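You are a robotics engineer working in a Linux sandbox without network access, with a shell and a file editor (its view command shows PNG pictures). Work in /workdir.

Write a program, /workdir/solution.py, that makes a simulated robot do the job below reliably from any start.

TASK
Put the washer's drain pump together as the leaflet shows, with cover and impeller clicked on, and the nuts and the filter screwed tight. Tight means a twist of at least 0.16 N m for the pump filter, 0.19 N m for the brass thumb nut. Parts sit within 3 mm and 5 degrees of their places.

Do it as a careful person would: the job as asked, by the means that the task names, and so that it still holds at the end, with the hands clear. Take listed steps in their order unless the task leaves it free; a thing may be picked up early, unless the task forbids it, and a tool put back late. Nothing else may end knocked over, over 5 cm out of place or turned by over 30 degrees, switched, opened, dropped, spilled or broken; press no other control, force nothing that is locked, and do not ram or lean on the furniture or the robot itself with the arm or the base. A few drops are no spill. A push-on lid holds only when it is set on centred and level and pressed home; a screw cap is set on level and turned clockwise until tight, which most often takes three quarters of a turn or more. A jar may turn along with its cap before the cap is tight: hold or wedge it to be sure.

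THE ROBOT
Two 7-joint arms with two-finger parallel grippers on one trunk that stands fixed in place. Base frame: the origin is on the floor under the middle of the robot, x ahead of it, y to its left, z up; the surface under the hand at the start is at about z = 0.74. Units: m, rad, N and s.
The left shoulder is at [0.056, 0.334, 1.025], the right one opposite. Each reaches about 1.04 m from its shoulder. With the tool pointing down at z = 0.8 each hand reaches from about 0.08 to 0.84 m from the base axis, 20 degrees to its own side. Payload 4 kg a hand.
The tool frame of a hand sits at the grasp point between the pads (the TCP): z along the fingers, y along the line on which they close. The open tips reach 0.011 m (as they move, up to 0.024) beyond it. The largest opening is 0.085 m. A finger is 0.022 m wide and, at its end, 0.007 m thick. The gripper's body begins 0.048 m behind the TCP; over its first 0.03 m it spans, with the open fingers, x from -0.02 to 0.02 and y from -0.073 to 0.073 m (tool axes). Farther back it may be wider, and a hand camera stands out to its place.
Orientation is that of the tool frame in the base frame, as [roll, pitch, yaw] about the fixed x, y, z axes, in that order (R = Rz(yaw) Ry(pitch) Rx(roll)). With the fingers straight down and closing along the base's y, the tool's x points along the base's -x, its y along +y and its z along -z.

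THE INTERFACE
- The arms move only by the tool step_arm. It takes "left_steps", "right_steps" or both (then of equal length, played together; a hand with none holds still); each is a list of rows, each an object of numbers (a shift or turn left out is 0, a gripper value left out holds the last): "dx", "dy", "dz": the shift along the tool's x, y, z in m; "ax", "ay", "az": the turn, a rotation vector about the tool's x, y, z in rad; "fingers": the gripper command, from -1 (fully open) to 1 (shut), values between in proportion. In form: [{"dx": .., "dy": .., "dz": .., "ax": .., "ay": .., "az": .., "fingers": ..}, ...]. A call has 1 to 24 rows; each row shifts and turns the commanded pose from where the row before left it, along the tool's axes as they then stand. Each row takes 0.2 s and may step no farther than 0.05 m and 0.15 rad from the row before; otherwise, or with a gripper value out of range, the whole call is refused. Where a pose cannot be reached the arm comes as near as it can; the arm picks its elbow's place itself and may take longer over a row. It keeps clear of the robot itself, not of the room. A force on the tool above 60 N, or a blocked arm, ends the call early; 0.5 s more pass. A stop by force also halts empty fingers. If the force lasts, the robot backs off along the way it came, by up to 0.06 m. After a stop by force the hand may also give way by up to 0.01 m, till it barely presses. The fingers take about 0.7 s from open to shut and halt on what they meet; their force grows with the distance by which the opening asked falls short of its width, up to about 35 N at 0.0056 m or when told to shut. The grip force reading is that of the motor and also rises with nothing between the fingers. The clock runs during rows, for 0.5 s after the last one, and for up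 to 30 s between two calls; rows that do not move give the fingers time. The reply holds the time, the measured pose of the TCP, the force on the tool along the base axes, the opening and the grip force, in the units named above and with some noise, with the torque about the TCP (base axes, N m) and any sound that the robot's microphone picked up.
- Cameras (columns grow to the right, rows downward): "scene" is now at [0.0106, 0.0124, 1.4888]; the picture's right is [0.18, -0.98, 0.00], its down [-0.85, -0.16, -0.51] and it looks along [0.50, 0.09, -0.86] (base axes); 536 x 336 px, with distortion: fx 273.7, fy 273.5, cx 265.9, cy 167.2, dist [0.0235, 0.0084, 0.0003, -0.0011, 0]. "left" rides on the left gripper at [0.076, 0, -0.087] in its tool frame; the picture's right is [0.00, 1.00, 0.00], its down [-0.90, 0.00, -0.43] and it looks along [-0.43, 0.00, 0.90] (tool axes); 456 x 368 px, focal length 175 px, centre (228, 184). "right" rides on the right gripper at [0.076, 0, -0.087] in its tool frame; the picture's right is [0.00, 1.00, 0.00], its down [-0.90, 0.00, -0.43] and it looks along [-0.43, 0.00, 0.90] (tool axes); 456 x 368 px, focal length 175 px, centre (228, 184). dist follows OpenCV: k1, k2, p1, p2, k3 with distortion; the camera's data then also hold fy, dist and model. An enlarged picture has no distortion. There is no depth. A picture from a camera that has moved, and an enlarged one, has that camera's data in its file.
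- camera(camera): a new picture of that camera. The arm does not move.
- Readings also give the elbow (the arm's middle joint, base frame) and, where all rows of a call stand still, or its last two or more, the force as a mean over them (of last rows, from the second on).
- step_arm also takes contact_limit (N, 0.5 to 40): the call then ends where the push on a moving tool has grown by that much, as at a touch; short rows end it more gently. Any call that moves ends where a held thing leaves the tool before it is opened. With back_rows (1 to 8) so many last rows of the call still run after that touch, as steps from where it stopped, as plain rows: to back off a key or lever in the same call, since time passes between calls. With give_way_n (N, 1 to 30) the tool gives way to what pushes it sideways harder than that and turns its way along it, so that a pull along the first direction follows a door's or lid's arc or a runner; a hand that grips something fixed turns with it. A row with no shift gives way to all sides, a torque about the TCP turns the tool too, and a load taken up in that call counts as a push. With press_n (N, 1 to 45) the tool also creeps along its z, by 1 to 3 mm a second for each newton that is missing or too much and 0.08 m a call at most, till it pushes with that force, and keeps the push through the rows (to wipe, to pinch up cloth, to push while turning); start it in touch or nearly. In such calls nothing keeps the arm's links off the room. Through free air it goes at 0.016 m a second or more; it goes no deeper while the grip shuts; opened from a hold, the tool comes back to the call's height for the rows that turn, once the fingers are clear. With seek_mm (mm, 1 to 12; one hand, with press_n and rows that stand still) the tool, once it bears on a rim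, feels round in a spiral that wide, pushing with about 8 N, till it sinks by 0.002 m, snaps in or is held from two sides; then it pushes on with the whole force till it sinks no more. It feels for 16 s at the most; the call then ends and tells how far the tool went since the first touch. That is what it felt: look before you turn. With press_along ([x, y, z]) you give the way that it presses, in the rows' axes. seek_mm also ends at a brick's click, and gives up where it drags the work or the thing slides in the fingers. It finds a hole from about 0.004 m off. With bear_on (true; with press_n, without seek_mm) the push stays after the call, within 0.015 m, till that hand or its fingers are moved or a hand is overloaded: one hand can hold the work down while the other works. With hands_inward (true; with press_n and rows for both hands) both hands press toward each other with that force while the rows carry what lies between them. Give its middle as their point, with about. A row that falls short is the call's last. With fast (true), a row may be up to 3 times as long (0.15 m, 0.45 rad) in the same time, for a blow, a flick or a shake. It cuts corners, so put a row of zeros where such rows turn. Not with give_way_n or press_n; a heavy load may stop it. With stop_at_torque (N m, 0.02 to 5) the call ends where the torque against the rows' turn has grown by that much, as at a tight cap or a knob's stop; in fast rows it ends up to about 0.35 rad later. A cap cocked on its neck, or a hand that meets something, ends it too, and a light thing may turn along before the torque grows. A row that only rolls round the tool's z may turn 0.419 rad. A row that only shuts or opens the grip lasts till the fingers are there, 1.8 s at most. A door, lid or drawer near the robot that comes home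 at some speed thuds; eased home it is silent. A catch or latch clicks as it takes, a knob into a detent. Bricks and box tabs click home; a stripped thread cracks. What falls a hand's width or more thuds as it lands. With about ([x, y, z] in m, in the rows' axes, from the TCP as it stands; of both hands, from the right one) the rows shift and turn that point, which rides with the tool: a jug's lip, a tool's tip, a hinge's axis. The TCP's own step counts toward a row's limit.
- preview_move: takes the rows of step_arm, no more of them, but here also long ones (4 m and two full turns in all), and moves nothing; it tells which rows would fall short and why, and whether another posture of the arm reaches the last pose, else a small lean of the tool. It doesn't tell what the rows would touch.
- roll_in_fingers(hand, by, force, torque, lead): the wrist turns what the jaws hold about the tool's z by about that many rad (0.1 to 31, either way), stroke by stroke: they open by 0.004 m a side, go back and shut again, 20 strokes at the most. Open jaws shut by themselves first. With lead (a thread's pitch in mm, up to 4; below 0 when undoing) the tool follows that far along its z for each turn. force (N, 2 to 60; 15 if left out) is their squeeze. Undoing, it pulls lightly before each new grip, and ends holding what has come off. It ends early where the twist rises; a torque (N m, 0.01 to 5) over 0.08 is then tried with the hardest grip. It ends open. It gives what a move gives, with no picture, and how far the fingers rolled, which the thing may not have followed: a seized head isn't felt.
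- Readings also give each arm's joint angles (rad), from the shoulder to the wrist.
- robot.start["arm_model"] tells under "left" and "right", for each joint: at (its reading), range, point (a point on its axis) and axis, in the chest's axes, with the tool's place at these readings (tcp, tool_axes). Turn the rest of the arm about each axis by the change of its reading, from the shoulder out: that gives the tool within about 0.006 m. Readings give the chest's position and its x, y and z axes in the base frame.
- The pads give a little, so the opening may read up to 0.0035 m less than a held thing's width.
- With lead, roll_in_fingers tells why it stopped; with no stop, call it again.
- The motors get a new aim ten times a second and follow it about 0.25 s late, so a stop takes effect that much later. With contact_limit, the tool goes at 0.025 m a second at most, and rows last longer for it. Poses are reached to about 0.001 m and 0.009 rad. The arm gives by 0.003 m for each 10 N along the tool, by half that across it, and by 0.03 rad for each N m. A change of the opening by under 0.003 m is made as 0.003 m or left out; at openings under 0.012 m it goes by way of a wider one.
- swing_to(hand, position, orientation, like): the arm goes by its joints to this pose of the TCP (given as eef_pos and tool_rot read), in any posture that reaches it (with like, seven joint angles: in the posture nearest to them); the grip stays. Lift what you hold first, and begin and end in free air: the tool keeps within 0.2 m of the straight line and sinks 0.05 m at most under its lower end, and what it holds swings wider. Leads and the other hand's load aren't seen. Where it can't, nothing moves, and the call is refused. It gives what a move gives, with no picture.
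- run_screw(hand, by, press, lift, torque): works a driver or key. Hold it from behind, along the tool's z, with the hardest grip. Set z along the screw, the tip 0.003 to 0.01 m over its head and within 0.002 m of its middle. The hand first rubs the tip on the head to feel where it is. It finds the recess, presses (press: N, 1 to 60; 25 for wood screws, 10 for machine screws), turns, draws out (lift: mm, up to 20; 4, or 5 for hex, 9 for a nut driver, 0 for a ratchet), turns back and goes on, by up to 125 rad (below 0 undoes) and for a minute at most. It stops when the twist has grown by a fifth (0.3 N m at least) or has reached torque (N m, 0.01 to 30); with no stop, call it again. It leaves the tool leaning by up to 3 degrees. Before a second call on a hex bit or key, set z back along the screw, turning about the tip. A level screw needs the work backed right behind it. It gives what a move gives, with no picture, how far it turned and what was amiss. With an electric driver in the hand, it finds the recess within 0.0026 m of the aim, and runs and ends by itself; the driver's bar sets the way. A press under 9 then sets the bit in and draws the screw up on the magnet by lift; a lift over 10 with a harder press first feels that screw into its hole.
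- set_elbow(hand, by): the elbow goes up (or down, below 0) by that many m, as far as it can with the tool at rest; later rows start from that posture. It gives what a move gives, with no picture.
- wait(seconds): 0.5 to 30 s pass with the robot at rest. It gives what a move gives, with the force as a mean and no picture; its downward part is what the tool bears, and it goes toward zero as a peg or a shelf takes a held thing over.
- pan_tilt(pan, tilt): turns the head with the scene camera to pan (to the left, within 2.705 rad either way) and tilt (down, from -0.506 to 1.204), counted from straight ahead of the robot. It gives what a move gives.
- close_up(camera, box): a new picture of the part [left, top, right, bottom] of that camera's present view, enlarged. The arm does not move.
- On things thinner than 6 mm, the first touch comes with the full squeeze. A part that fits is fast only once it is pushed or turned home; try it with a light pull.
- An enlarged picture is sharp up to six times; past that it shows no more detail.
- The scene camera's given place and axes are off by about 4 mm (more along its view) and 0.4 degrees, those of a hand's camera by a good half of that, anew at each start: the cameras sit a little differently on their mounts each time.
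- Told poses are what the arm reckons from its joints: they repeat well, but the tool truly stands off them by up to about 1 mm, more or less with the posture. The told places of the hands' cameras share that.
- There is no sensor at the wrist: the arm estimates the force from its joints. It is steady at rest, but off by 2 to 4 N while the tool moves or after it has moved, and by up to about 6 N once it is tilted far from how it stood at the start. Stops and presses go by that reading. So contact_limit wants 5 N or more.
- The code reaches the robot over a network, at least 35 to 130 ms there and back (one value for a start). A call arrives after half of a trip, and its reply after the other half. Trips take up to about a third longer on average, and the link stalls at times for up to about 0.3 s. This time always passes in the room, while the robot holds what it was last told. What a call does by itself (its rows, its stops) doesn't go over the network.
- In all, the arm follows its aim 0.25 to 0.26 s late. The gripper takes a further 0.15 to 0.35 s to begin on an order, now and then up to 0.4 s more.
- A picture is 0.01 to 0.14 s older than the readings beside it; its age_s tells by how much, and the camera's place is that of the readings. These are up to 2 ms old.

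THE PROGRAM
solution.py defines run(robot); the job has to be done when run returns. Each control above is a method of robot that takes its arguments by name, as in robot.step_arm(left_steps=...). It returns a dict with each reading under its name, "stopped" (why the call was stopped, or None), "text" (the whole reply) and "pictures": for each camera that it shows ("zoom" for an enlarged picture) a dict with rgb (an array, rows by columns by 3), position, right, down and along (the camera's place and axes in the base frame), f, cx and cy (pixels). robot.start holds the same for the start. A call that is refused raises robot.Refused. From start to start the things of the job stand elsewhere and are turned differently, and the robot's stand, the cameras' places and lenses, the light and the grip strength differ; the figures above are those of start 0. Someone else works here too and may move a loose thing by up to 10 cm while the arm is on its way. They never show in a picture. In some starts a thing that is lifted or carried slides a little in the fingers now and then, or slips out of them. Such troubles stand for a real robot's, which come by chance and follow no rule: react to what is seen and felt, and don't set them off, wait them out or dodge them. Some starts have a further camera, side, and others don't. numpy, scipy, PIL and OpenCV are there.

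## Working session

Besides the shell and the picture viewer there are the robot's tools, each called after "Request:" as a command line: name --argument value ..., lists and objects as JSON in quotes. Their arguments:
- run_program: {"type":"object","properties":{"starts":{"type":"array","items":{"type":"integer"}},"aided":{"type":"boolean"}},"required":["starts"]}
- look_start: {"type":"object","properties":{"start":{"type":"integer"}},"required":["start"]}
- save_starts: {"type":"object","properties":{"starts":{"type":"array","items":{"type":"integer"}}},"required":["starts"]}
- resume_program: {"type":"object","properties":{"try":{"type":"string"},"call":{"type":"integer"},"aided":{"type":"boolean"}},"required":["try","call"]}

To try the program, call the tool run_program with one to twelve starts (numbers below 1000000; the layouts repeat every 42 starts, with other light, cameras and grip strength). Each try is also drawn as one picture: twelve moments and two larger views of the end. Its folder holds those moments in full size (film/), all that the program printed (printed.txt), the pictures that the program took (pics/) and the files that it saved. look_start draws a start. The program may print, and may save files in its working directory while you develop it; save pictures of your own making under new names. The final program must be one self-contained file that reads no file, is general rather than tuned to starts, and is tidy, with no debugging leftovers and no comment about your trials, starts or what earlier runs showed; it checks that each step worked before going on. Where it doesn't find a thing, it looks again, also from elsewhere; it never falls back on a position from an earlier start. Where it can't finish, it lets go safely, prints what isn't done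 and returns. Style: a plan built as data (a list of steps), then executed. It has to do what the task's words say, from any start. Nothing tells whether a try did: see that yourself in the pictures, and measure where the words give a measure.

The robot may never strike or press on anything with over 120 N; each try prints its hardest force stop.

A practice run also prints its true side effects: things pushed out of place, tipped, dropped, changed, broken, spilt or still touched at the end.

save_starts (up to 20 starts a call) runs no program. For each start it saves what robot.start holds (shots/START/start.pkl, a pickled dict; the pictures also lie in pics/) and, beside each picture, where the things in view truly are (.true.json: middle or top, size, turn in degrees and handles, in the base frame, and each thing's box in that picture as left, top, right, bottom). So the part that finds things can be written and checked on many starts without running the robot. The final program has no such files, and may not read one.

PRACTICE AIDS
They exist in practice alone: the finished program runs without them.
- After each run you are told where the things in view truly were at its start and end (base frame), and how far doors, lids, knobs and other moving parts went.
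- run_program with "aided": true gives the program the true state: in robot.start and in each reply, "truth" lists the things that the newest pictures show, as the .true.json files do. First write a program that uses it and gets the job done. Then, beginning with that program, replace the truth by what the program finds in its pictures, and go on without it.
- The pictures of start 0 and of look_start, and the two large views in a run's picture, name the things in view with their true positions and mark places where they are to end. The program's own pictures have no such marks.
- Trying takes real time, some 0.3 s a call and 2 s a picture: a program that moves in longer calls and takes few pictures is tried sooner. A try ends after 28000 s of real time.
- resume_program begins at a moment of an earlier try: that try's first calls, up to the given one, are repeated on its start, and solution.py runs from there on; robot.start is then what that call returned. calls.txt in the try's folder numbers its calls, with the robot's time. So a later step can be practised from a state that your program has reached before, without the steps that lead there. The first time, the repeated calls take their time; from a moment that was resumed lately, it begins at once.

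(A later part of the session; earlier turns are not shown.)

```bash
cd /workdir/dev; sed -n 1,330p job.py
```

```text
PLAY = 14.0     # how much wider than a part the fingers open to take it
ATTEMPTS = 6    # at each step
LEANS = (-48, -36, -24, -12, -6, 0, 6, 12, 24, 36, 48)  # of the tool about the line on which it closes, in degrees
# How a fallen part may be let go, the best first: its tilt in degrees, and its height over the table.
RIGHTING = [(0, 0), (0, 8), (20, 0), (20, 8), (20, 18), (90, 0), (90, 8), (70, 18)]


def grasps(part, holds):
    """The holds, each with the tool poses that take it from above."""
    level = np.arctan2(part.pose[2, 1], part.pose[2, 0]) if tilt(part.pose) > 0.05 else 0.0
    for hold in holds:
        angles = np.radians(hold.turns) if hold.turns else level + np.radians(range(0, 360, 15))
        for turn in [frame(turn=side * np.pi / 2 * X) for side in (1, -1)] if hold.endwise else map(attitude, angles):
            axial = part.pose @ frame(hold.height * Z) @ turn
            if abs(axial[2, 1]) > 0.4:
                continue
            down = np.arctan2(-axial[2, 0], -axial[2, 2])
            for pitch in {0.0, *(down + np.radians([lean for lean in LEANS if abs(lean) <= hold.lean])).round(2)}:
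                pose = axial @ frame(turn=pitch * Y)
                yield hold, pose @ frame((0, hold.aside, hold.past - 5 * slant(pose) - tip_reach(hold.width)))


def hover(pose, height):
    """The tool raised as nearly upward as keeps a part midway between the fingers."""
    return frame(height * unit(Z - pose[2, 1] * pose[:3, 1])) @ pose


def ease(bench, hand, part, pose, gap, grip=None):
    """How easy a tool pose is for a hand, the higher the better; None if it won't do."""
    if slant(pose) > 1.25:
        return None
    strain = max(hand.strain(pose), hand.strain(bench.above(pose, part, grip)))
    if strain > 1:
        return None
    room = bench.room(pose, gap, part)
    return None if room < 0.5 else min(room, 8) / 4 - 2 * strain ** 3 - 2 * slant(pose) - 2 * abs(pose[2, 1])


def snags(bench, part, hold, pose):
    """Whether the fingers would meet something, the part itself included, before they hold it."""
    others = [thing for thing in bench.things if thing is not part]
    return (bench.room(pose, hold.width + 3, *others) < 0
            or any(bench.room(hover(pose, height), hold.width + PLAY) < 0.5 for height in (0, 12, 24, 36)))


def ways_to(bench, part, holds, goals, play, most_lean=np.pi):
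    """The ways to bring a part to one of the goals of a grip, the easiest first: merit, hand, hold, grip, last pose."""
    ways = []
    for hold, pose in grasps(part, holds):
        grip = inv(part.pose) @ pose
        plain = hold is part.kind.holds[0] and max(slant(grip), slant(pose)) < 0.1
        if slant(grip) > most_lean or not plain and snags(bench, part, hold, pose):
            continue
        for hand in bench.hands:
            taking = ease(bench, hand, part, pose, hold.width + PLAY, grip)
            for goal in goals(grip) if taking is not None else ():
                placing = ease(bench, hand, part, goal @ grip, hold.width + play, grip)
                if placing is not None:
                    ways.append((taking + placing - 0.2 * holds.index(hold), hand, hold, grip, goal @ grip))
    return sorted(ways, key=lambda way: -way[0])


def ways_to_seat(bench, part, step):
    folds = step.kind.folds if step.keyed else 24
    seats = [raised(bench.body.pose, step.proud + step.fall) @ frame(step.seat, 2 * np.pi * index / folds * Z)
             for index in range(folds)]
    for lean in [np.pi] if part.kind is FILTER else [0.05, 0.15, 0.25]:
        ways = ways_to(bench, part, part.kind.holds[:1], lambda grip: seats, 8, lean)
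        if ways:
            break
    return ways


def choose(bench, part, ways):
    """The first of the ways that the arm can follow."""
    for _, hand, hold, grip, last in ways[:25]:
        pick = part.pose @ grip
        bench.make_way(hand, pick, last)
        if hand.can_pass(*bench.route(hand, hand.pose, pick), *bench.route(hand, pick, last, part, grip)):
            return hand, hold, grip, last
    return None


def take(bench, hand, part, hold, grip):
    """Look at a part from close by and grip it. Returns the tool's pose in the part's frame."""
    kind, others = part.kind, bench.bodies(part)
    height = part.points()[:, 2].max() + 12 - carry(part.pose @ grip, tip_reach(hold.width) * Z)[2]
    hand.open(hold.width + PLAY)
    bench.travel(hand, hover(part.pose @ grip, height))
    view = hand.look(np.concatenate([part.points() + shift for shift in (8 * X, -8 * X, 8 * Y, -8 * Y)]))
    starts = search(kind.solids, [part.pose], level_shifts(8, 1.0), view, 1.0, others)
    pose, share = best_fit(starts, lambda pose: fit_level(kind, pose, view, others))
    if share < 0.5 * kind.clarity or kind.marks and abs(yaw(inv(part.pose) @ pose)) > 1:
        part.pose = None
        raise Trouble(f"the {kind.name} is not where it was")
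    if len(kind.rests) > 1:
        grip = frame(turn=-yaw(inv(part.pose) @ pose) * Z) @ grip
    part.pose = pose
    hand.settle(hover(pose @ grip, height))
    if hand.feel(pose @ grip, 8) > 2:
        raise Trouble(f"the fingers met something beside the {kind.name}")
    hand.settle(pose @ grip)
    hand.open(0)
    if not hand.holds(hold.width):
        raise Trouble(f"the fingers missed the {kind.name}")
    return inv(pose) @ hand.pose


def set_down(bench, hand, part, grip, goal):
    bench.travel(hand, raised(goal, 15) @ grip, part, grip)
    hand.feel(raised(goal, -3) @ grip, 6)
    part.pose, gap = goal, hand.gap + PLAY
    while hand.gap > 30 and gap < WIDEST and bench.room(hand.pose, gap + 7) > 2:
        gap += 7
    hand.open(gap)
    hand.go(bench.above(hover(hand.pose, 30)))


@contextmanager
def holding(bench, hand, part, hold, grip):
    """Take a part, and put it back if what is done with it goes wrong."""
    grip = take(bench, hand, part, hold, grip)
    origin = part.pose
    try:
        yield grip
    except Trouble:
        part.pose = None
        if hand.holds(hold.width):
            set_down(bench, hand, part, grip, origin)
        raise


def free_spot(bench, part):
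    """A place on the table that is clear of the other things and within good reach."""
    others = np.concatenate([thing.points()[::4, :2] for thing in bench.known(part)])

    def merit(spot):
        free = np.linalg.norm(others - spot, axis=1).min() - part.kind.radius
        return min(free, 50) - 0.1 * np.linalg.norm(np.subtract(spot, (470, 0.5 * bench.body.pose[1, 3])))
    return np.array([*max(((x, y) for x in range(380, 521, 35) for y in range(-180, 301, 30)), key=merit), TABLE])


def landings(bench, part):
    """Functions from a grip to the poses in which a part may be let go at a free spot, the best first."""
    kind, spot, lying = part.kind, free_spot(bench, part), part.pose
    spins = [frame(turn=angle * Z) for angle in np.radians(range(0, 360, 30))]
    for slope, fall in RIGHTING:
        def righted(grip):
            square = frame(turn=np.arctan2(grip[0, 1], grip[1, 1]) * Z)
            return [resting(kind, spin @ frame(turn=np.radians(side) * Y) @ square, spot + fall * Z)
                    for spin in spins for side in {slope, -slope}]
        if slope < np.degrees(abs(tilt(lying) - tilt(kind.rests[0]))) - 25:
            yield righted

    def onward(pose):
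        part.pose = pose
        ways = ways_to_seat(bench, part, next(step for step in PLAN if step.kind is kind))
        part.pose = lying
        return ways[0][0] if ways else -np.inf
    turned = sorted((resting(kind, spin @ lying, spot) for spin in spins), key=onward, reverse=True)
    yield lambda grip: turned[:5]
    yield lambda grip: turned


def relay(bench, part):
    """Put a part down where the hands reach it well, and set it up if it has fallen over."""
    upright = tilt(part.pose) < 0.1
    for goals in landings(bench, part):
        way = choose(bench, part, ways_to(bench, part, part.kind.holds, goals, PLAY))
        if way:
            break
    else:
        raise Trouble(f"no hand reaches the {part.kind.name}")
    hand, hold, grip, last = way
    with holding(bench, hand, part, hold, grip) as grip:
        set_down(bench, hand, part, grip, last @ inv(grip))
    if slant(hand.pose) > 0.1:
        bench.unwind(hand)
    if not upright and not bench.hunt(part):
        raise Trouble(f"the {part.kind.name} is not where it was put")


def access(bench, part):
    """How well a hand gets at a part: 2 with ease, 1 only just, 0 not at all."""
    best = 0
    for (hold, pose), hand in product(grasps(part, part.kind.holds), bench.hands):
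        merit = ease(bench, hand, part, pose, hold.width + PLAY)
        grade = 0 if merit is None else 1 if merit < -0.3 else 2
        if grade > best and not snags(bench, part, hold, pose):
            best = grade
        if best == 2:
            break
    return best


def clear_way(bench, part, step):
    """Move aside the parts that this one would hem in once it is on the pump, or one that hems it in."""
    loose = bench.known(bench.body, part)
    lying, part.pose = part.pose, bench.body.pose @ frame(step.seat)
    later = {other: access(bench, other) for other in loose}
    part.pose = lying
    if loose and not access(bench, part):
        later[min(loose, key=lambda other: np.linalg.norm((other.pose - lying)[:2, 3]))] = 0
    for other in loose:
        if later[other] < 2 and later[other] < access(bench, other):
            relay(bench, other)


def locate(bench, part, step):
    """Look for the pump and a part, as far as their places aren't known."""
    if part.pose is None or bench.body.pose is None:
        bench.survey()
    if bench.body.pose is None:
        raise Trouble("the pump body is nowhere to be seen")
    if (part.pose is None or part.doubted) and not bench.hunt(part):
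        # What is nowhere else may have fallen into its place, which is looked at next.
        part.pose, part.seated = raised(bench.body.pose @ frame(step.seat), step.proud), True


def seat_of(bench, step, pose):
    """The place of a part on the pump, turned as nearly like the pose as the part fits."""
    seat = bench.body.pose @ frame(step.seat)
    turn = yaw(inv(seat) @ pose)
    if step.keyed:
        turn -= wrap(turn, 2 * np.pi / step.kind.folds)
    return seat @ frame(turn=turn * Z)


def sight_pump(bench, hand):
    """Take the pump's place anew from this view, so that the camera's errors cancel."""
    body, others = bench.body, bench.bodies(bench.body)
    view = hand.look(carry(body.pose, [(x, y, z) for x in (-40, 36) for y in (-78, 78) for z in (45, 80)]))
    pose, share = best_fit([frame(shift) @ body.pose for shift in (0 * X, 2 * X, -2 * X, 2 * Y, -2 * Y)], lambda pose: fit(
        body.kind.solids, pose, [view], pose, [1.5, 1.5, 0.5, 0.002, 0.002, 0.01], others, 1.5))
    if share > 0.4 and in_sight(body.kind, pose, view, others) > 0.15:
        body.pose = pose


def aim(bench, hand, part, step, grip):
    """Look at the pump and the held part. Returns the grip and the seat as they are seen."""
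    kind, others = part.kind, bench.bodies(part)
    part.pose = hand.pose @ inv(grip)
    sight_pump(bench, hand)
    view = hand.look(np.concatenate([part.points() + shift for shift in (5 * Z, -5 * Z)]))
    pivot = hand.pose @ frame((tip_reach(hand.gap) - kind.holds[0].past) * Z)
    slides = search(kind.solids, [part.pose], level_shifts(9, 0.7)[:, (0, 2, 1)] @ pivot[:3, :3].T, view, 0.7, others)
    pose, share = best_fit([part.pose, *slides], lambda pose: fit(
        kind.solids, pose, [view], pivot, [3, 0.7, 2, 0.003, 0.003, 0.03], others, 1.5))
    if share < 0.48 * kind.clarity or not hand.holds(kind.holds[0].width):
        raise Trouble(f"the {kind.name} is not seen in the fingers")
    part.pose = pose
    return inv(pose) @ hand.pose, seat_of(bench, step, pose)


def lower(hand, goal):
    """Push a held part down to a pose, feeling round for the way in where it bears too early."""
    target = goal
    for _ in range(2):
        if hand.feel(raised(target, -2), 8, 3) < 4.5:
            return True
        hand.press(12, seek_mm=3)
        *aside, height = (hand.pose - goal)[:3, 3]
        if np.linalg.norm(aside) > 6 or height < -4:
            return False
        if height < 3.5:
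            return True
        target = frame((*aside, 0)) @ goal
    return False


def insert(bench, hand, part, step, grip, seat):
    """Carry a held part over its seat and push it in."""
    bench.travel(hand, raised(seat, step.entry + 6) @ grip, part, grip)
    for _ in range(3):
        for _ in range(3):
            grip, seat = aim(bench, hand, part, step, grip)
            hand.settle(raised(seat, step.entry + 4) @ grip)
            if np.linalg.norm((seat - part.pose)[:2, 3]) < 2:
                break
        if lower(hand, raised(seat, step.proud + step.fall) @ grip):
            part.pose = raised(seat, step.proud)
            return
        hand.lift((raised(seat, step.entry + 6) @ grip - hand.pose)[2, 3])
    raise Trouble(f"the {part.kind.name} does not go in")


def place(bench, part, step):
    """Bring a part to its seat and let go of it. Returns the hand that did it."""
    clear_way(bench, part, step)
    for _ in range(5):
        way = choose(bench, part, ways_to_seat(bench, part, step))
        if way:
            break
        relay(bench, part)
    else:
        raise Trouble(f"no hand brings the {part.kind.name} to the pump")
    hand, hold, grip, last = way
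    for each in bench.hands:
        each.snapped = False
    with holding(bench, hand, part, hold, grip) as grip:
        insert(bench, hand, part, step, grip, seat_of(bench, step, last @ inv(grip)))
    hand.open(hold.width + 8)
    part.seated = True
    hand.lift(30)
    return hand


def inspect(bench, hand, part, step):
    """Look for a part on the pump. Returns how far above its seat it is, or None if it is not seen."""
    kind, others, seat = part.kind, bench.bodies(part), seat_of(bench, step, part.pose)
    expected = raised(seat, (part.pose - seat)[2, 3])
    view = hand.look(np.concatenate([part.points(expected) + shift for shift in (8 * Z, -3 * Z)]))
    angles = turns(0 if step.keyed else kind.folds, 0.1)
    shifts = np.concatenate([level_shifts(2.2, 0.7) + height * Z for height in np.arange(-8, 12 + step.fall, 0.7)])
    starts = search(kind.solids, [expected @ turn for turn in angles], shifts, view, 0.7, others)
    pose, share = best_fit([expected, *starts], lambda pose: fit(
        kind.solids, pose, [view], pose, [0.5, 0.5, 5, 0.01, 0.01, 0.1], others, 1.5))
    if share < 0.4 * kind.clarity:
        return None
    part.pose = right_way_round(kind, pose, [view], others)
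    return (pose - seat)[2, 3]


def visit(bench, part, gap):
    """Bring the hand that finds it easiest over a part on the pump, pointing down as nearly as it can."""
    spot = np.array([*part.pose[:2, 3], part.points()[:, 2].max() + 2])
    ways = []
    for hand, lean, heading in product(bench.hands, (0, 0.08, 0.2, 0.3), np.radians(range(0, 360, 30))):
        turn = attitude(heading, lean * unit(np.cross(spot - hand.shoulder, Z)))
        pose = frame(spot) @ turn @ frame(-tip_reach(gap) * Z)
```

```bash
cd /workdir/dev; sed -n 330,600p job.py; cat debug.py x1.py offb.py build.sh
```

```text
        pose = frame(spot) @ turn @ frame(-tip_reach(gap) * Z)
        merit = ease(bench, hand, part, pose, gap)
        if merit is not None and hand.strain(raised(pose, 25)) < 1:
            ways.append((merit - 100 * lean - np.linalg.norm(hand.pose[:3, 3] - spot) / 300, hand, pose))
    if not ways:
        raise Trouble(f"no hand gets over the {part.kind.name}")
    _, hand, pose = max(ways, key=lambda way: way[0])
    hand.open(gap)
    bench.travel(hand, raised(pose, 25))
    sight_pump(bench, hand)
    return hand


def confirm(bench, part, step, hand=None):
    """See that a part rests on its seat, with a second look from elsewhere if the first leaves doubt."""
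    for _ in range(2):
        height = inspect(bench, hand or visit(bench, part, 60), part, step)
        turn = yaw(inv(seat_of(bench, step, part.pose)) @ part.pose)
        if height is not None and -step.blur < height < step.proud + step.blur + step.fall / 2 and abs(turn) < 0.2:
            return
        hand = None
    part.seated = False
    if height is None:
        part.pose = None
    raise Trouble(f"the {part.kind.name} is not seen to sit right")


def click(bench, part, step):
    """Press on the top of a part with the shut fingers until it snaps home."""
    hand = visit(bench, part, 0)
    seat = seat_of(bench, step, part.pose)
    top = frame((*seat[:2, 3], part.points(seat)[:, 2].max()), hand.aim[:3, :3]) @ frame(-tip_reach(0) * Z)
    hand.settle(raised(top, 12))
    hand.feel(raised(top, -6), 6, 3)
    for force in (28, 38, 45, 45):
        if any(each.snapped for each in bench.hands):
            break
        hand.press(force)
    hand.lift(30)
    if not any(each.snapped for each in bench.hands):
        raise Trouble(f"the {part.kind.name} did not click")


def bed(bench, part, step):
    """Nudge a ring toward the middle, from changing sides, until it lies flat."""
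    for turn in np.radians([-45, 45, 0, 90]):
        if np.linalg.norm((part.pose - seat_of(bench, step, part.pose))[:3, 3]) < 1.5:
            return
        hand = visit(bench, part, 72)
        outward = hand.angles(hand.pose)[2]
        beside = (frame(carry(seat_of(bench, step, part.pose), (tip_reach(55) + 2) * Z))
                  @ attitude(np.arctan2(outward[1], outward[0]) + turn))
        hand.settle(raised(beside, 35))
        hand.feel(beside, 6)
        hand.open(55)
        hand.open(72)
        hand.lift(30)
        confirm(bench, part, step, hand)
    if (part.pose - seat_of(bench, step, part.pose))[2, 3] > 2.5:
        part.seated = False
        raise Trouble(f"the {part.kind.name} does not lie flat")


def astride(seat, purchase, heading, height):
    """The pose of the tool that turns a part at that height over its seat."""
    return (frame(seat[:3, 3] + (height + purchase.height) * Z) @ attitude(heading)
            @ frame(turn=purchase.lean * Y) @ frame(-tip_reach(purchase.width) * Z))


def best_arc(bench, part, step):
    """The hand that turns a part most easily, its purchase, and its heading in the middle of a stroke."""
    seat = bench.body.pose @ frame(step.seat)
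    for purchase in step.thread.purchases:
        arcs = []
        for hand, middle in product(bench.hands, yaw(seat) + np.radians(purchase.headings)):
            poses = [astride(seat, purchase, middle + share * purchase.sweep, (part.pose - seat)[2, 3])
                     for share in (-0.5, 0, 0.5)]
            eases = [ease(bench, hand, part, pose, purchase.clear) for pose in poses]
            if None not in eases:
                arcs.append((min(eases), hand, purchase, hand.angles(poses[1])[0]))
        if arcs:
            return max(arcs, key=lambda arc: arc[0])[1:]
    raise Trouble(f"no hand can turn the {part.kind.name}")


def stroke(hand, thread, purchase, angle, guarded):
    """Grip, turn clockwise and let go. Returns the twist that the fingers were left with, and whether it ended early."""
    hand.open(0)
    if not hand.holds(purchase.width):
        raise Trouble("the fingers missed what they were to turn")
    rows = rows_through([astride(np.eye(4), purchase, -turn, -thread.pitch * turn / (2 * np.pi))
                         for turn in np.linspace(0, angle, max(3, int(angle / thread.rate)) + 1)])
    stopped = hand.step(rows, **({"stop_at_torque": 0.3} if guarded else {}))["stopped"]
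    loaded = hand.torque[2]
    hand.open(purchase.width + 9)
    return loaded - hand.torque[2], bool(stopped)


def is_tight(thread, twists):
    """One clearly high reading tells, or two that lie above the noise."""
    last, before = twists[-1], max(twists[:-1], default=0)
    return last > thread.tight + 0.15 or min(last, before) > thread.tight + 0.06


def screw(bench, part, step):
    """Run a part down in long strokes and tighten it in short ones."""
    thread, seat = step.thread, bench.body.pose @ frame(step.seat)
    hand, purchase, middle = best_arc(bench, part, step)
    first, last = middle + purchase.sweep / 2, middle - purchase.sweep / 2
    hand.open(purchase.clear)
    bench.travel(hand, astride(seat, purchase, middle, (part.pose - seat)[2, 3] + 30))
    sight_pump(bench, hand)
    seat = bench.body.pose @ frame(step.seat)
    inspect(bench, hand, part, step)
    height = np.clip((part.pose - seat)[2, 3], 0, step.proud)
    heading = first - (first - yaw(part.pose)) % purchase.period
    hand.go(astride(seat, purchase, heading, height + 30))
    if hand.feel(astride(seat, purchase, heading, height), 8) > 3:
        raise Trouble(f"the fingers met something beside the {part.kind.name}")
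    # A stop by torque springs back and slackens the thread, so only the short strokes, which have none, count.
    gentle, twists, turned = 0, [], 0.0
    while not (twists and is_tight(thread, twists)):
        if turned > 2 * np.pi * (step.proud / thread.pitch + 2.5):
            raise Trouble(f"the {part.kind.name} does not get tight")
        if heading - last < (0.2 if gentle else 0.7):
            heading = first - (first - heading) % purchase.period
            hand.open(purchase.clear)
        hand.settle(astride(seat, purchase, heading, height))
        angle = 0.1 if gentle else min(heading - last, 24 * thread.rate)
        twist, stopped = stroke(hand, thread, purchase, angle, not gentle)
        twists = twists + [twist] if gentle else []
        gentle = 6 if stopped or twist > 0.15 else max(0, gentle - 1)
        angle = heading - hand.angles(hand.pose)[0]
        heading, turned = heading - angle, turned + max(angle, 0.2)
        height = max(0.0, height - thread.pitch * angle / (2 * np.pi))
    hand.open(purchase.clear)
    hand.lift(30)
    part.pose = seat_of(bench, step, hand.pose)
    height = inspect(bench, hand, part, step)
    if height is None or height > 3.5:
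        raise Trouble(f"the {part.kind.name} is not seen to be screwed home")


@dataclass(frozen=True)
class Purchase:
    """A way to turn a part."""
    width: float        # of what the fingers hold
    height: float       # of the finger tips over the part's underside
    clear: float        # the opening for the way back
    headings: tuple     # that the middle of the strokes may have, in degrees against the pump
    sweep: float        # that the hand has room for
    period: float = 1e-3    # after which turn the part offers the same hold
    lean: float = 0.0   # of the tool, which lets it reach farther


@dataclass(frozen=True)
class Thread:
    pitch: float
    tight: float        # the twist that it needs
    rate: float         # the turn of a row
    purchases: tuple    # the best first


@dataclass(frozen=True)
class Step:
    kind: Kind
    seat: tuple         # in the frame of the pump body
    entry: float        # how far above its seat the part begins to engage
    proud: float = 0.0  # how far above its seat it rests until it is fastened
    fall: float = 0.0   # how far it slides down by itself once it is let go
    blur: float = 4.5   # how far off its height may look
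    keyed: bool = False
    fasten: object = None
    thread: Thread = None


NUT_THREAD = Thread(1.0, 0.19, 0.13, (
    Purchase(24.6, 4, 34, (90, -90), np.radians(92)),
    Purchase(24.6, 4.5, 34, (60, -60), np.radians(66), lean=0.2),
    Purchase(24.6, 5, 34, (35, -35, 50, -50), np.radians(30), lean=0.28)))
FILTER_THREAD = Thread(3.8, 0.16, 0.1, (
    Purchase(12, 56, 66, range(-60, 61, 10), np.radians(230), period=np.pi),
    Purchase(57.8, 45.5, 72, range(-40, 41, 10), np.radians(90), lean=0.14),
    Purchase(57.8, 45.5, 72, range(-40, 41, 10), np.radians(90), lean=0.28)))

PLAN = [
    Step(COVER, (COIL_X, 0, 26), 18, 1, keyed=True, fasten=click),
    Step(ROTOR, (0, 0, 27.7), 36),
    Step(GUIDE, (0, 0, 54), 29, blur=9),
    Step(IMPELLER, (0, 0, 71), 12, 1, fasten=click),
    Step(RING, (0, 0, 60), 28, fall=25, fasten=bed),
    Step(HOUSING, (0, 0, 69), 21, keyed=True),
    Step(NUT, (0, STUD_Y, 75), 15, 5.5, fasten=screw, thread=NUT_THREAD),
    Step(NUT, (0, -STUD_Y, 75), 15, 5.5, fasten=screw, thread=NUT_THREAD),
    Step(FILTER, (0, 0, 95), 46, 8.5, fasten=screw, thread=FILTER_THREAD),
]


def let_go(bench, hand):
    """Open a hand a little and take it straight up, clear of everything."""
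    if hand.gap < WIDEST - 5:
        hand.open(hand.gap + 12)
    hand.follow([bench.above(hand.pose)], 45)


def recover(bench):
    """Get clear, and forget where the things on the table were."""
    for hand in sorted(bench.hands, key=lambda hand: hand.pose[2, 3]):
        let_go(bench, hand)
        bench.unwind(hand)
    for thing in bench.known():
        if not thing.seated and thing.points()[:, 2].min() < TABLE + 10:
            thing.pose = None


def attempt(bench, part, step):
    """Do what is left of a step."""
    if not part.seated:
        locate(bench, part, step)
    if part.seated:
        confirm(bench, part, step)
    else:
        hand = place(bench, part, step)
        confirm(bench, part, step, hand)
        if slant(hand.pose) > 0.1:
            bench.unwind(hand)
    if step.fasten:
        step.fasten(bench, part, step)
    bench.absorb(part, seat_of(bench, step, part.pose))


def carry_out(bench, part, step):
    """Do one step of the plan, taking it up anew where it goes wrong."""
    for _ in range(ATTEMPTS):
        try:
            return attempt(bench, part, step)
        except Trouble as trouble:
            print(f"Once more, as {trouble}.")
            for thing in bench.things:
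                thing.doubted |= thing.kind is part.kind
            recover(bench)
    raise Trouble(f"the {part.kind.name} could not be fitted")


def run(robot):
    bench = Bench(robot, [step.kind for step in PLAN])
    try:
        for hand in bench.hands:
            hand.swing(bench.station(hand, *READY))
        for step, part in zip(PLAN, bench.things[1:]):
            carry_out(bench, part, step)
        print("The pump is put together.")
    except Trouble as trouble:
        print(f"Stopped, as {trouble}. Not done: {', '.join(part.kind.name for part in bench.things[1:])}.")
    for hand in bench.hands:
        try:
            let_go(bench, hand)
            bench.park(hand)
        except Trouble as trouble:
            print(f"Not parked, as {trouble}.")


# ---------------------------------------------------------------- dev only
import pickle, time, base64, sys
np.set_printoptions(precision=1, suppress=True, linewidth=200)
_N = {'calls': 0, 'pic': 0, 't': 0.0}
def _extra(r):
    keys = ('t:', 'left_', 'right_', 'chest', 'head pan')
    return ' | '.join(l for l in r['text'].split('\n') if l and not l.startswith(keys) and 'joints allow' not in l).replace('; the commanded pose now lies on the row\'s line, as far along as the tool got','').replace('the force on the tool changed by as much as was asked','TOUCH').replace('; the commanded pose is now the measured one','')
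class _Robot:
    def __init__(s, robot): s._r = robot; s.start = robot.start; s.Refused = robot.Refused
    def __getattr__(s, name):
        def call(**k):
            _N['calls'] += 1
            o = {a: b for a, b in k.items() if not a.endswith('_steps') and a not in ('press_along', 'like', 'position', 'orientation', 'hand')}
            try: r = getattr(s._r, name)(**k)
            except s.Refused as e:
                L(f"#{_N['calls']} {name} REFUSED {e}"); raise
            side = k.get('hand') or ('left' if 'left_steps' in k else 'right' if 'right_steps' in k else None)
            if r.get('t') is not None: _N['t'] = r['t']
            if r.get('truth'): _N['truth'] = r['truth']
            if side and name != 'preview_move':
                rows = k.get(side + '_steps', [])
                p = np.array(r[side + '_eef_pos']) * 1000 - (0, 0, 740)
                R = Rotation.from_euler('xyz', r[side + '_tool_rot']).as_matrix()
                L(f"#{_N['calls']} t{r['t']:.0f} {name[:5]} {side[0]} n{len(rows)} {o or ''} p{p} h{np.degrees(np.arctan2(R[1,0],R[0,0])):.0f} f{np.array(r[side+'_contact_force'])} tz{r[side+'_torque'][2]:.3f} g{r[side+'_finger_gap']*1000:.1f}/{r[side+'_gripper_force']:.0f} j{np.array(r[side+'_joint angles'])[[2,4,5,6]]} {_extra(r)[:260]}")
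            elif name == 'preview_move' and 'every row' not in r['text']: L(f"#{_N['calls']} preview {r['text'][:200]}")
            return r
        return call
_LOG = []
def L(*a):
    if not _LOG: _LOG.append(open('log.txt', 'w'))
    _LOG[0].write(' '.join(map(str, a)) + '\n'); _LOG[0].flush()
def P(*a): L('>>', *a); print(*a)
_fit, _best, _FITS = fit, best_fit, {}
def _name(S): return next((k.name.split()[-1] for k in (COVER, ROTOR, GUIDE, IMPELLER, RING, HOUSING, NUT, FILTER) if k.solids is S), 'body' if len(S) > 12 else 'other')
def fit(solids, pose, views, pivot, slack, others=(), reach=2.0):
    now, share = _fit(solids, pose, views, pivot, slack, others, reach)
    _FITS[id(now)] = (now, solids, views[0], others)
    if solids is PADS: L(f"   pads {share:.2f} {(now - pose)[:3, 3]}")
    return now, share
def best_fit(starts, fitter):
    t0 = time.process_time(); got = []
    now, share = _best(starts, lambda p: got.append(fitter(p)) or got[-1])
    _, solids, v, others = _FITS[id(now)]; _FITS.clear()
    name = _name(solids); _N['pic'] += 1; caller = sys._getframe(1).f_code.co_name
    L(f"   fit{_N['pic']} {name} share {share:.2f} at {now[:3,3]-(0,0,740)} rot {np.degrees(rotvec(now))} moved {(now - starts[0])[:3,3]} {caller} {[int(100 * g[1]) for g in got]} {time.process_time() - t0:.1f}s")
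    im = cv2.resize(v.rgb.astype(np.uint8), None, fx=1.5, fy=1.5, interpolation=cv2.INTER_CUBIC)
    pts, _, w = seen_edges(solids, now, v, others, max(0.8, 5 / v.scale_at(now[:3, 3])))
    for (a, b), k in zip((v.project(pts) + 0.5) * 1.5 - 0.5, w):
        cv2.circle(im, (int(round(a)), int(round(b))), 1, (255, 0, 255) if k == 1 else (0, 120, 255), -1)
    cv2.imwrite(f"fit{_N['pic']:03d}_{name}.jpg", im[..., ::-1])
    tool = v.covers[0][1] if v.covers else None
    pickle.dump(dict(name=name, start=starts[0], pose=now, share=share, png=cv2.imencode('.png', v.rgb.astype(np.uint8))[1], cam=v.pose, f=v.f, centre=v.centre, tool=tool,
                     gap=2 * v.covers[0][0][1].low[1] if v.covers else 85, others=[(_name(S), p) for S, p in others], absorbed=list(_ABS), caller=caller), open(f"fit{_N['pic']:03d}.pkl", 'wb'))
    return now, share
_ABS = []; _absorb = Bench.absorb
def _absorbing(bench, part, seat):
    _ABS.append(inv(bench.body.pose) @ seat); _absorb(bench, part, seat); dump(bench, f'done{len(_ABS) - 1}')
Bench.absorb = _absorbing
def dump(bench, tag):
    d = dict(things=[(t.pose, t.seated) for t in bench.things], absorbed=list(_ABS),
             hands=[{k: v for k, v in vars(h).items() if k != 'robot'} for h in bench.hands])
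    open(f"state_{tag}.txt", 'w').write(base64.b64encode(pickle.dumps(d)).decode())
    L(f"STATE {tag} after call {_N['calls']}")
def restore(robot, text):
    d = pickle.loads(base64.b64decode(text))
    bench = Bench.__new__(Bench); bench.overviews = []
    bench.body = Thing(BODY, d['things'][0][0], True); bench.things = [bench.body] + [Thing(s.kind) for s in PLAN]
    for seat in d['absorbed']: _ABS.append(seat); _absorb(bench, bench.things[1], bench.body.pose @ seat)
    for t, (p, s) in zip(bench.things, d['things']): t.pose, t.seated = p, s
    bench.hands = []
    for h in d['hands']:
        H = Hand.__new__(Hand); vars(H).update(h); H.robot = robot; bench.hands.append(H)
    return bench

def truth_of(name, near):
    c = [t for t in _N.get('truth', []) if t['name'] == name]
    return min(c, key=lambda t: np.linalg.norm(1000 * np.array(t['centre']) - near)) if c else None
_MID = {'coil cover': 11, 'magnet rotor': 27.5, 'shaft guide': 8, 'impeller': 8.3, 'seal ring': 4.3, 'pump housing': 36, 'brass thumb nut': 7, 'pump filter': 35}
def versus(part, pose, axes):
    mid = carry(pose, _MID[part.kind.name] * Z); t = truth_of(part.kind.name, mid)
    if t is None: return 'no truth'
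    return f"{(1000 * np.array(t['centre']) - mid) @ axes[:3, :3]} tilt {t['tilt']} vs {np.degrees(np.arccos(np.clip(pose[2, 2], -1, 1))):.0f}"
_aim = aim
def aim(bench, hand, part, step, grip):
    before = hand.pose @ inv(grip)
    try: return _aim(bench, hand, part, step, grip)
    finally: L('   aim', part.kind.name, 'true-prior', versus(part, before, hand.pose), 'true-fit', versus(part, part.pose, hand.pose))

_fallen = recognise_fallen
def recognise_fallen(kind, spots, views, bodies):
    t0 = time.process_time(); pose, share = _fallen(kind, spots, views, bodies); _FITS.clear(); _N['pic'] += 1; name = kind.name.split()[-1]
    t = truth_of(kind.name, spots[0])
    L(f"   fallen{_N['pic']} {name} share {share:.2f} spot {spots[0][:2]} x{len(spots)} at {pose[:3,3]-(0,0,740)} tilt {np.degrees(tilt(pose)):.0f} true-fit {versus(Thing(kind), pose, np.eye(4))} {time.process_time() - t0:.0f}s")
    ims = []
    for v in views:
        im = cv2.resize(v.rgb.astype(np.uint8), None, fx=1.5, fy=1.5, interpolation=cv2.INTER_CUBIC)
        pts, _, w = seen_edges(kind.solids, pose, v, bodies, max(0.8, 5 / v.scale_at(pose[:3, 3])))
        for (a, b), k in zip((v.project(pts) + 0.5) * 1.5 - 0.5, w): cv2.circle(im, (int(round(a)), int(round(b))), 1, (255, 0, 255) if k == 1 else (0, 120, 255), -1)
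        ims.append(im)
    cv2.imwrite(f"fallen{_N['pic']:03d}_{name}.jpg", ims[0][..., ::-1]); cv2.imwrite(f"fallen{_N['pic']:03d}b_{name}.jpg", ims[1][..., ::-1])
    pickle.dump(dict(name=name, pose=pose, share=share, spots=spots, truth=t, others=[(_name(S), p) for S, p in bodies], absorbed=list(_ABS),
        views=[dict(png=cv2.imencode('.png', v.rgb.astype(np.uint8))[1], cam=v.pose, f=v.f, centre=v.centre, tool=v.covers[0][1]) for v in views]), open(f"fallen{_N['pic']:03d}.pkl", 'wb'))
    return pose, share
_choose = choose
def choose(bench, part, ways):
    t0 = time.process_time(); way = _choose(bench, part, ways)
    L(f"   choose {part.kind.name} tilt {np.degrees(tilt(part.pose)):.0f} of {len(ways)}", way and f"{way[0].side} {way[1].width}@{way[1].height} slant {np.degrees(slant(part.pose @ way[2])):.0f} -> {np.degrees(slant(way[3])):.0f} goal tilt {np.degrees(tilt(way[3] @ inv(way[2]))):.0f}", f"{time.process_time() - t0:.0f}s")
    return way
_print = print
def print(*a): L('>>', *a); _print(*[str(x)[:130] for x in a])
_lower = lower
def lower(hand, goal):
    ok = _lower(hand, goal); L('   lower', ok, (hand.pose - goal)[:3, 3]); return ok
_inspect = inspect
def inspect(bench, hand, part, step):
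    z = _inspect(bench, hand, part, step); L('   inspect', part.kind.name, z if z is None else round(z, 1), (part.pose - seat_of(bench, step, part.pose))[:2, 3]); return z
_tight = is_tight
def is_tight(thread, twists):
    ok = _tight(thread, twists)
    if ok: L('   tight', np.round(100 * np.array(twists)))
    return ok
_run = run
def run(robot):
    robot = _Robot(robot)
    if 'STATE' not in globals(): return _run(robot)
    bench = restore(robot, STATE)
    for step, part in zip(PLAN[len(_ABS):], bench.things[1:]): carry_out(bench, part, step)
    for hand in bench.hands: bench.park(hand)
import os, sys, time
os.chdir('/tmp'); exec(open('/workdir/solution.py').read())
def L(*a): print(*a)
Hand.can_pass = lambda s, *a: True
Bench.make_way = lambda s, *a: None
def state(run, tag):
    _ABS.clear(); return restore(None, open(f'/workdir/runs/{run}/state_{tag}.txt').read())
def ways(bench, part):
    return [(hand.side[0], hold.width, hold.height, round(np.degrees(slant(pose)))) for hold, pose in grasps(part, part.kind.holds) for hand in bench.hands
            if ease(bench, hand, part, pose, hold.width + PLAY) is not None and not snags(bench, part, hold, pose)]
#!/bin/bash
# build.sh [extra dev files...]  (none: the final program)
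cd /workdir/dev
{ cat head.py; for m in vis shapes sight hand bench job; do cat $m.py; printf '\n\n'; done; for f in "$@"; do cat $f; printf '\n\n'; done; } | cat -s | python3 -c "
import sys,re
s=sys.stdin.read().rstrip()+'\n'
s=re.sub(r'\n\n(?=(?:@|def |class ))',r'\n\n\n',s)
print(s,end='')" > ../solution.py
python3 -m py_compile ../solution.py && wc -l ../solution.py
```

```bash
cd /workdir/runs/033_start26; cut -c1-210 log.txt | grep -v "^#" | head -70; ls pics | head -60
```

```text
   pads 1.00 [-0.2  0.2 -0.3]
   pads 0.99 [0.3 0.1 0.8]
   fit1 body share 0.58 at [ 625.  -623.9    0. ] rot [ 0.   0.  89.6] moved [91.  -0.5  0. ] recognise [37, 34, 58, 41] 0.4s
   fit2 body share 0.75 at [651.6 118.9  -0.2] rot [ 0.  -0.1 -0.2] moved [ 0.9 -1.6 -0.2] recognise [75, 35, 43] 0.3s
   fit3 housing share 0.86 at [719.7 -29.5   0.7] rot [ -0.3  -0.  161.7] moved [-1.3 -0.5  0.7] recognise [85, 85, 41, 43] 0.8s
   fit4 filter share 0.84 at [ 485.3 -165.1   18.4] rot [ 72.  -42.3  58.6] moved [-3.1 -0.9 -1. ] recognise [83, 83, 86, 85] 1.1s
   fit5 nut share 0.88 at [608.6   1.5  -0.1] rot [-0. -0.  0.] moved [ 0.1  0.  -0.1] recognise [87] 0.0s
   fit6 body share 0.68 at [ 421.7 -623.6    0. ] rot [ 0.   0.  89.6] moved [-2.3 -0.3  0. ] recognise [67, 45, 46, 57] 0.4s
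   fit7 nut share 0.85 at [437.7  15.6   0. ] rot [-0. -0.  0.] moved [-0.3 -0.4  0. ] recognise [84, 34] 0.1s
   fit8 body share 0.20 at [ 414.3 -611.5    0. ] rot [  0.    0.  -39.5] moved [-2.  -0.6  0. ] recognise [20, 22, 18, 21] 0.7s
   fit9 body share 0.25 at [ 598.8 -601.3    0. ] rot [ 0.  -0.1  0.6] moved [-0.1  1.2  0. ] recognise [24, 15, 15, 16] 0.6s
   fit10 body share 0.77 at [651.4 119.4   0.1] rot [-0.1 -0.   0.1] moved [ 1.  -0.7  0.1] recognise [77, 57] 0.3s
   fit11 cover share 0.98 at [579.6 310.    0. ] rot [ 0.  -0.1 26.5] moved [-0.4 -0.   0. ] recognise [97, 72, 26, 37] 0.2s
   fit12 guide share 0.77 at [673.8 255.9   0.4] rot [ 0.1 -0.  -0. ] moved [-0.2  0.4  0.4] recognise [77, 22] 0.1s
   fallen13 cover share 0.92 spot [582. 296.] x1 at [577.8 312.1  -0.5] tilt 2 true-fit no truth 22s
   choose coil cover tilt 0 of 1 left 49@14 slant 0 -> 0 goal tilt 0 0s
   fit14 cover share 0.95 at [577.7 312.4  -0.3] rot [   0.1    0.  -153.7] moved [-0.7 -0.4 -0.3] take [95] 0.1s
   fit15 body share 0.82 at [649.6 120.2  -0.6] rot [ 0.  0. -0.] moved [-1.7  0.7 -0.7] sight_pump [82, 38, 82, 82, 81] 0.7s
   fit16 cover share 0.75 at [595.  118.7  50. ] rot [   0.6    0.  -180. ] moved [ 0.4 -0.6  0.6] aim [75, 75, 75, 75, 76] 0.3s
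   aim coil cover true-prior no truth true-fit no truth
   lower True [ 0.6 -0.2  1.2]
   fit17 cover share 1.00 at [594.3 120.3  27.1] rot [   1.    -0.  -179.9] moved [0.5 0.1 0.7] inspect [99, 99, 99, 99] 0.2s
   inspect coil cover 1.7 [0.5 0.1]
   fit18 body share 0.85 at [649.6 119.9  -0.5] rot [ 0.   0.1 -0.1] moved [-0.  -0.3  0.1] sight_pump [84, 85, 84, 84, 84] 0.8s
STATE done0 after call 97
   fit19 guide share 0.75 at [673.5 256.2   0.4] rot [ 0.1 -0.  -0. ] moved [-0.5  0.2  0.4] recognise [75] 0.1s
   fallen20 rotor share 0.37 spot [664. 238.] x1 at [677.2 266.8  55.7] tilt 173 true-fit no truth 7s
   fallen21 rotor share 0.65 spot [658. 210.] x4 at [647.3 183.4  40.7] tilt 13 true-fit no truth 30s
   choose magnet rotor tilt 13 of 594 left 6@48 slant 12 -> 1 goal tilt 0 0s
   fit22 rotor share 0.82 at [646.1 181.7  40.5] rot [-8.  10.9 59.9] moved [-0.2 -0.7 -0.2] take [81, 31, 57, 30] 0.2s
>> Once more, as the left hand was stopped: stopped in row 3 (left hand): the arm was blocked (hand on something outside); the commanded pose is now the measured one.
   fit23 housing share 0.86 at [719.3 -29.2   0.6] rot [ -0.3   0.  161.8] moved [ 0.3 -1.2  0.6] recognise [86, 85, 45, 41] 1.0s
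   fit24 filter share 0.86 at [ 485.1 -164.9   18.4] rot [ 72.9 -39.7  55.4] moved [-3.7 -0.3 -1. ] recognise [82, 83, 85, 85] 1.4s
   fit25 nut share 0.86 at [608.3   1.8  -0.1] rot [-0. -0. -0.] moved [ 0.3 -0.2 -0.1] recognise [86] 0.0s
   fit26 nut share 0.88 at [437.4  15.6   0. ] rot [-0. -0.  0.] moved [-0.6  0.2  0. ] recognise [87] 0.1s
   fit27 guide share 0.76 at [673.5 256.2   0.3] rot [ 0.1 -0.  -0. ] moved [-0.5  0.2  0.3] recognise [75] 0.1s
   fallen28 rotor share 0.44 spot [664. 238.] x1 at [676.9 264.8  47.7] tilt 177 true-fit no truth 7s
   fallen29 rotor share 0.45 spot [ 228. -192.] x1 at [ 220.8 -157.7    1.5] tilt 17 true-fit no truth 7s
   fallen30 rotor share 0.69 spot [658. 210.] x4 at [647.7 185.1  38. ] tilt 3 true-fit no truth 29s
   choose magnet rotor tilt 0 of 324 left 6@48 slant 0 -> 0 goal tilt 0 0s
   fit31 rotor share 0.51 at [647.1 185.4  37.5] rot [ 0.  -0.   0.1] moved [-0.2 -0.8 -0.1] take [51, 47, 26] 0.2s
>> Once more, as the left hand was stopped: stopped in row 3 (left hand): the arm was blocked (hand on something outside); the commanded pose is now the measured one.
   fit32 housing share 0.87 at [719.6 -29.3   0.5] rot [ -0.3  -0.  161.7] moved [ 0.6 -1.3  0.5] recognise [87, 87, 46, 38] 0.9s
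   fit33 filter share 0.83 at [ 485.1 -164.8   18.2] rot [ 72.  -42.3  58.6] moved [-3.3 -0.2 -1.2] recognise [83, 81, 84, 84] 1.2s
   fit34 nut share 0.85 at [608.6   1.7  -0.1] rot [-0. -0.  0.] moved [ 0.   0.3 -0.1] recognise [85] 0.0s
   fit35 nut share 0.86 at [437.4  15.6   0. ] rot [-0. -0. -0.] moved [-0.6  0.1  0. ] recognise [86] 0.0s
   fit36 guide share 0.77 at [673.5 256.1   0.5] rot [ 0.1 -0.  -0. ] moved [-0.5  0.1  0.5] recognise [77] 0.0s
   fallen37 rotor share 0.41 spot [664. 236.] x1 at [675.1 265.4  52.1] tilt 168 true-fit no truth 6s
   fallen38 rotor share 0.67 spot [658. 210.] x4 at [647.5 183.4  41.6] tilt 13 true-fit no truth 24s
   choose magnet rotor tilt 13 of 612 left 6@48 slant 12 -> 1 goal tilt 0 0s
   fit39 rotor share 0.76 at [646.6 182.4  41.3] rot [-8.5 10.3 60. ] moved [ 0.1 -0.  -0.3] take [76, 49, 45] 0.2s
>> Once more, as the left hand was stopped: stopped in row 3 (left hand): the arm was blocked (hand on something outside); the commanded pose is now the measured one.
   fit40 housing share 0.86 at [719.3 -29.1   0.5] rot [ -0.3  -0.  161.7] moved [ 0.3 -1.1  0.5] recognise [86, 86, 44, 38] 1.1s
   fit41 filter share 0.82 at [ 485.1 -164.8   18.4] rot [ 71.9 -42.4  58.5] moved [-3.7 -0.2 -1. ] recognise [82, 82, 84, 84] 1.5s
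   fit42 nut share 0.86 at [608.3   1.8  -0.1] rot [-0. -0. -0.] moved [-0.2  0.4 -0.1] recognise [86] 0.1s
   fit43 nut share 0.87 at [437.4  15.7   0. ] rot [-0. -0. -0.] moved [-0.6  0.3  0. ] recognise [86] 0.1s
   fit44 guide share 0.77 at [673.6 256.1   0.4] rot [ 0.1 -0.  -0. ] moved [-0.4  0.1  0.4] recognise [76] 0.0s
   fallen45 rotor share 0.47 spot [664. 238.] x1 at [676.6 265.1  47.7] tilt 176 true-fit no truth 6s
   fallen46 rotor share 0.65 spot [658. 210.] x4 at [647.4 183.2  41.4] tilt 13 true-fit no truth 25s
   choose magnet rotor tilt 13 of 630 left 6@48 slant 12 -> 1 goal tilt 0 0s
   fit47 rotor share 0.73 at [646.8 182.3  41.2] rot [-8.7 10.4 59.9] moved [ 0.3  0.1 -0.2] take [73, 59, 52, 30] 0.2s
>> Once more, as the left hand was stopped: stopped in row 3 (left hand): the arm was blocked (hand on something outside); the commanded pose is now the measured one.
   fit48 housing share 0.86 at [719.5 -29.6   0.5] rot [ -0.3   0.  161.7] moved [ 0.5 -1.6  0.5] recognise [86, 86, 45, 40] 0.8s
   fit49 filter share 0.82 at [ 485.4 -165.1   18.3] rot [ 71.9 -42.4  58.6] moved [-3.4 -0.5 -1.1] recognise [82, 81, 84, 84] 1.2s
   fit50 nut share 0.87 at [608.6   1.3  -0.1] rot [-0. -0.  0.] moved [ 0.1 -0.1 -0.1] recognise [87] 0.0s
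   fit51 nut share 0.86 at [437.5  15.5  -0. ] rot [-0. -0.  0.] moved [-0.5  0.1 -0. ] recognise [85] 0.0s
   fit52 guide share 0.79 at [673.5 256.3   0.4] rot [ 0.1 -0.  -0. ] moved [-0.5  0.3  0.4] recognise [79] 0.0s
   fallen53 rotor share 0.46 spot [664. 238.] x1 at [676.6 264.5  48. ] tilt 177 true-fit no truth 5s
>> Once more, as the right hand did not get where it was to go.
   fit54 housing share 0.84 at [719.5 -29.5   0.7] rot [ -0.3   0.  161.7] moved [-0.5 -1.5  0.7] recognise [84, 84, 43, 39] 0.8s
000_left.json
000_left.png
000_right.json
000_right.png
000_scene.json
000_scene.png
007_zoom.json
007_zoom.png
008_zoom.json
008_zoom.png
009_zoom.json
009_zoom.png
013_zoom.json
013_zoom.png
014_zoom.json
014_zoom.png
015_zoom.json
015_zoom.png
016_zoom.json
016_zoom.png
017_zoom.json
017_zoom.png
018_zoom.json
018_zoom.png
019_zoom.json
019_zoom.png
021_zoom.json
021_zoom.png
025_zoom.json
025_zoom.png
026_zoom.json
026_zoom.png
029_zoom.json
029_zoom.png
030_zoom.json
030_zoom.png
031_zoom.json
031_zoom.png
032_zoom.json
032_zoom.png
036_zoom.json
036_zoom.png
037_zoom.json
037_zoom.png
041_zoom.json
041_zoom.png
042_zoom.json
042_zoom.png
043_zoom.json
043_zoom.png
044_zoom.json
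044_zoom.png
048_zoom.json
048_zoom.png
049_zoom.json
049_zoom.png
054_zoom.json
054_zoom.png
055_zoom.json
055_zoom.png
```

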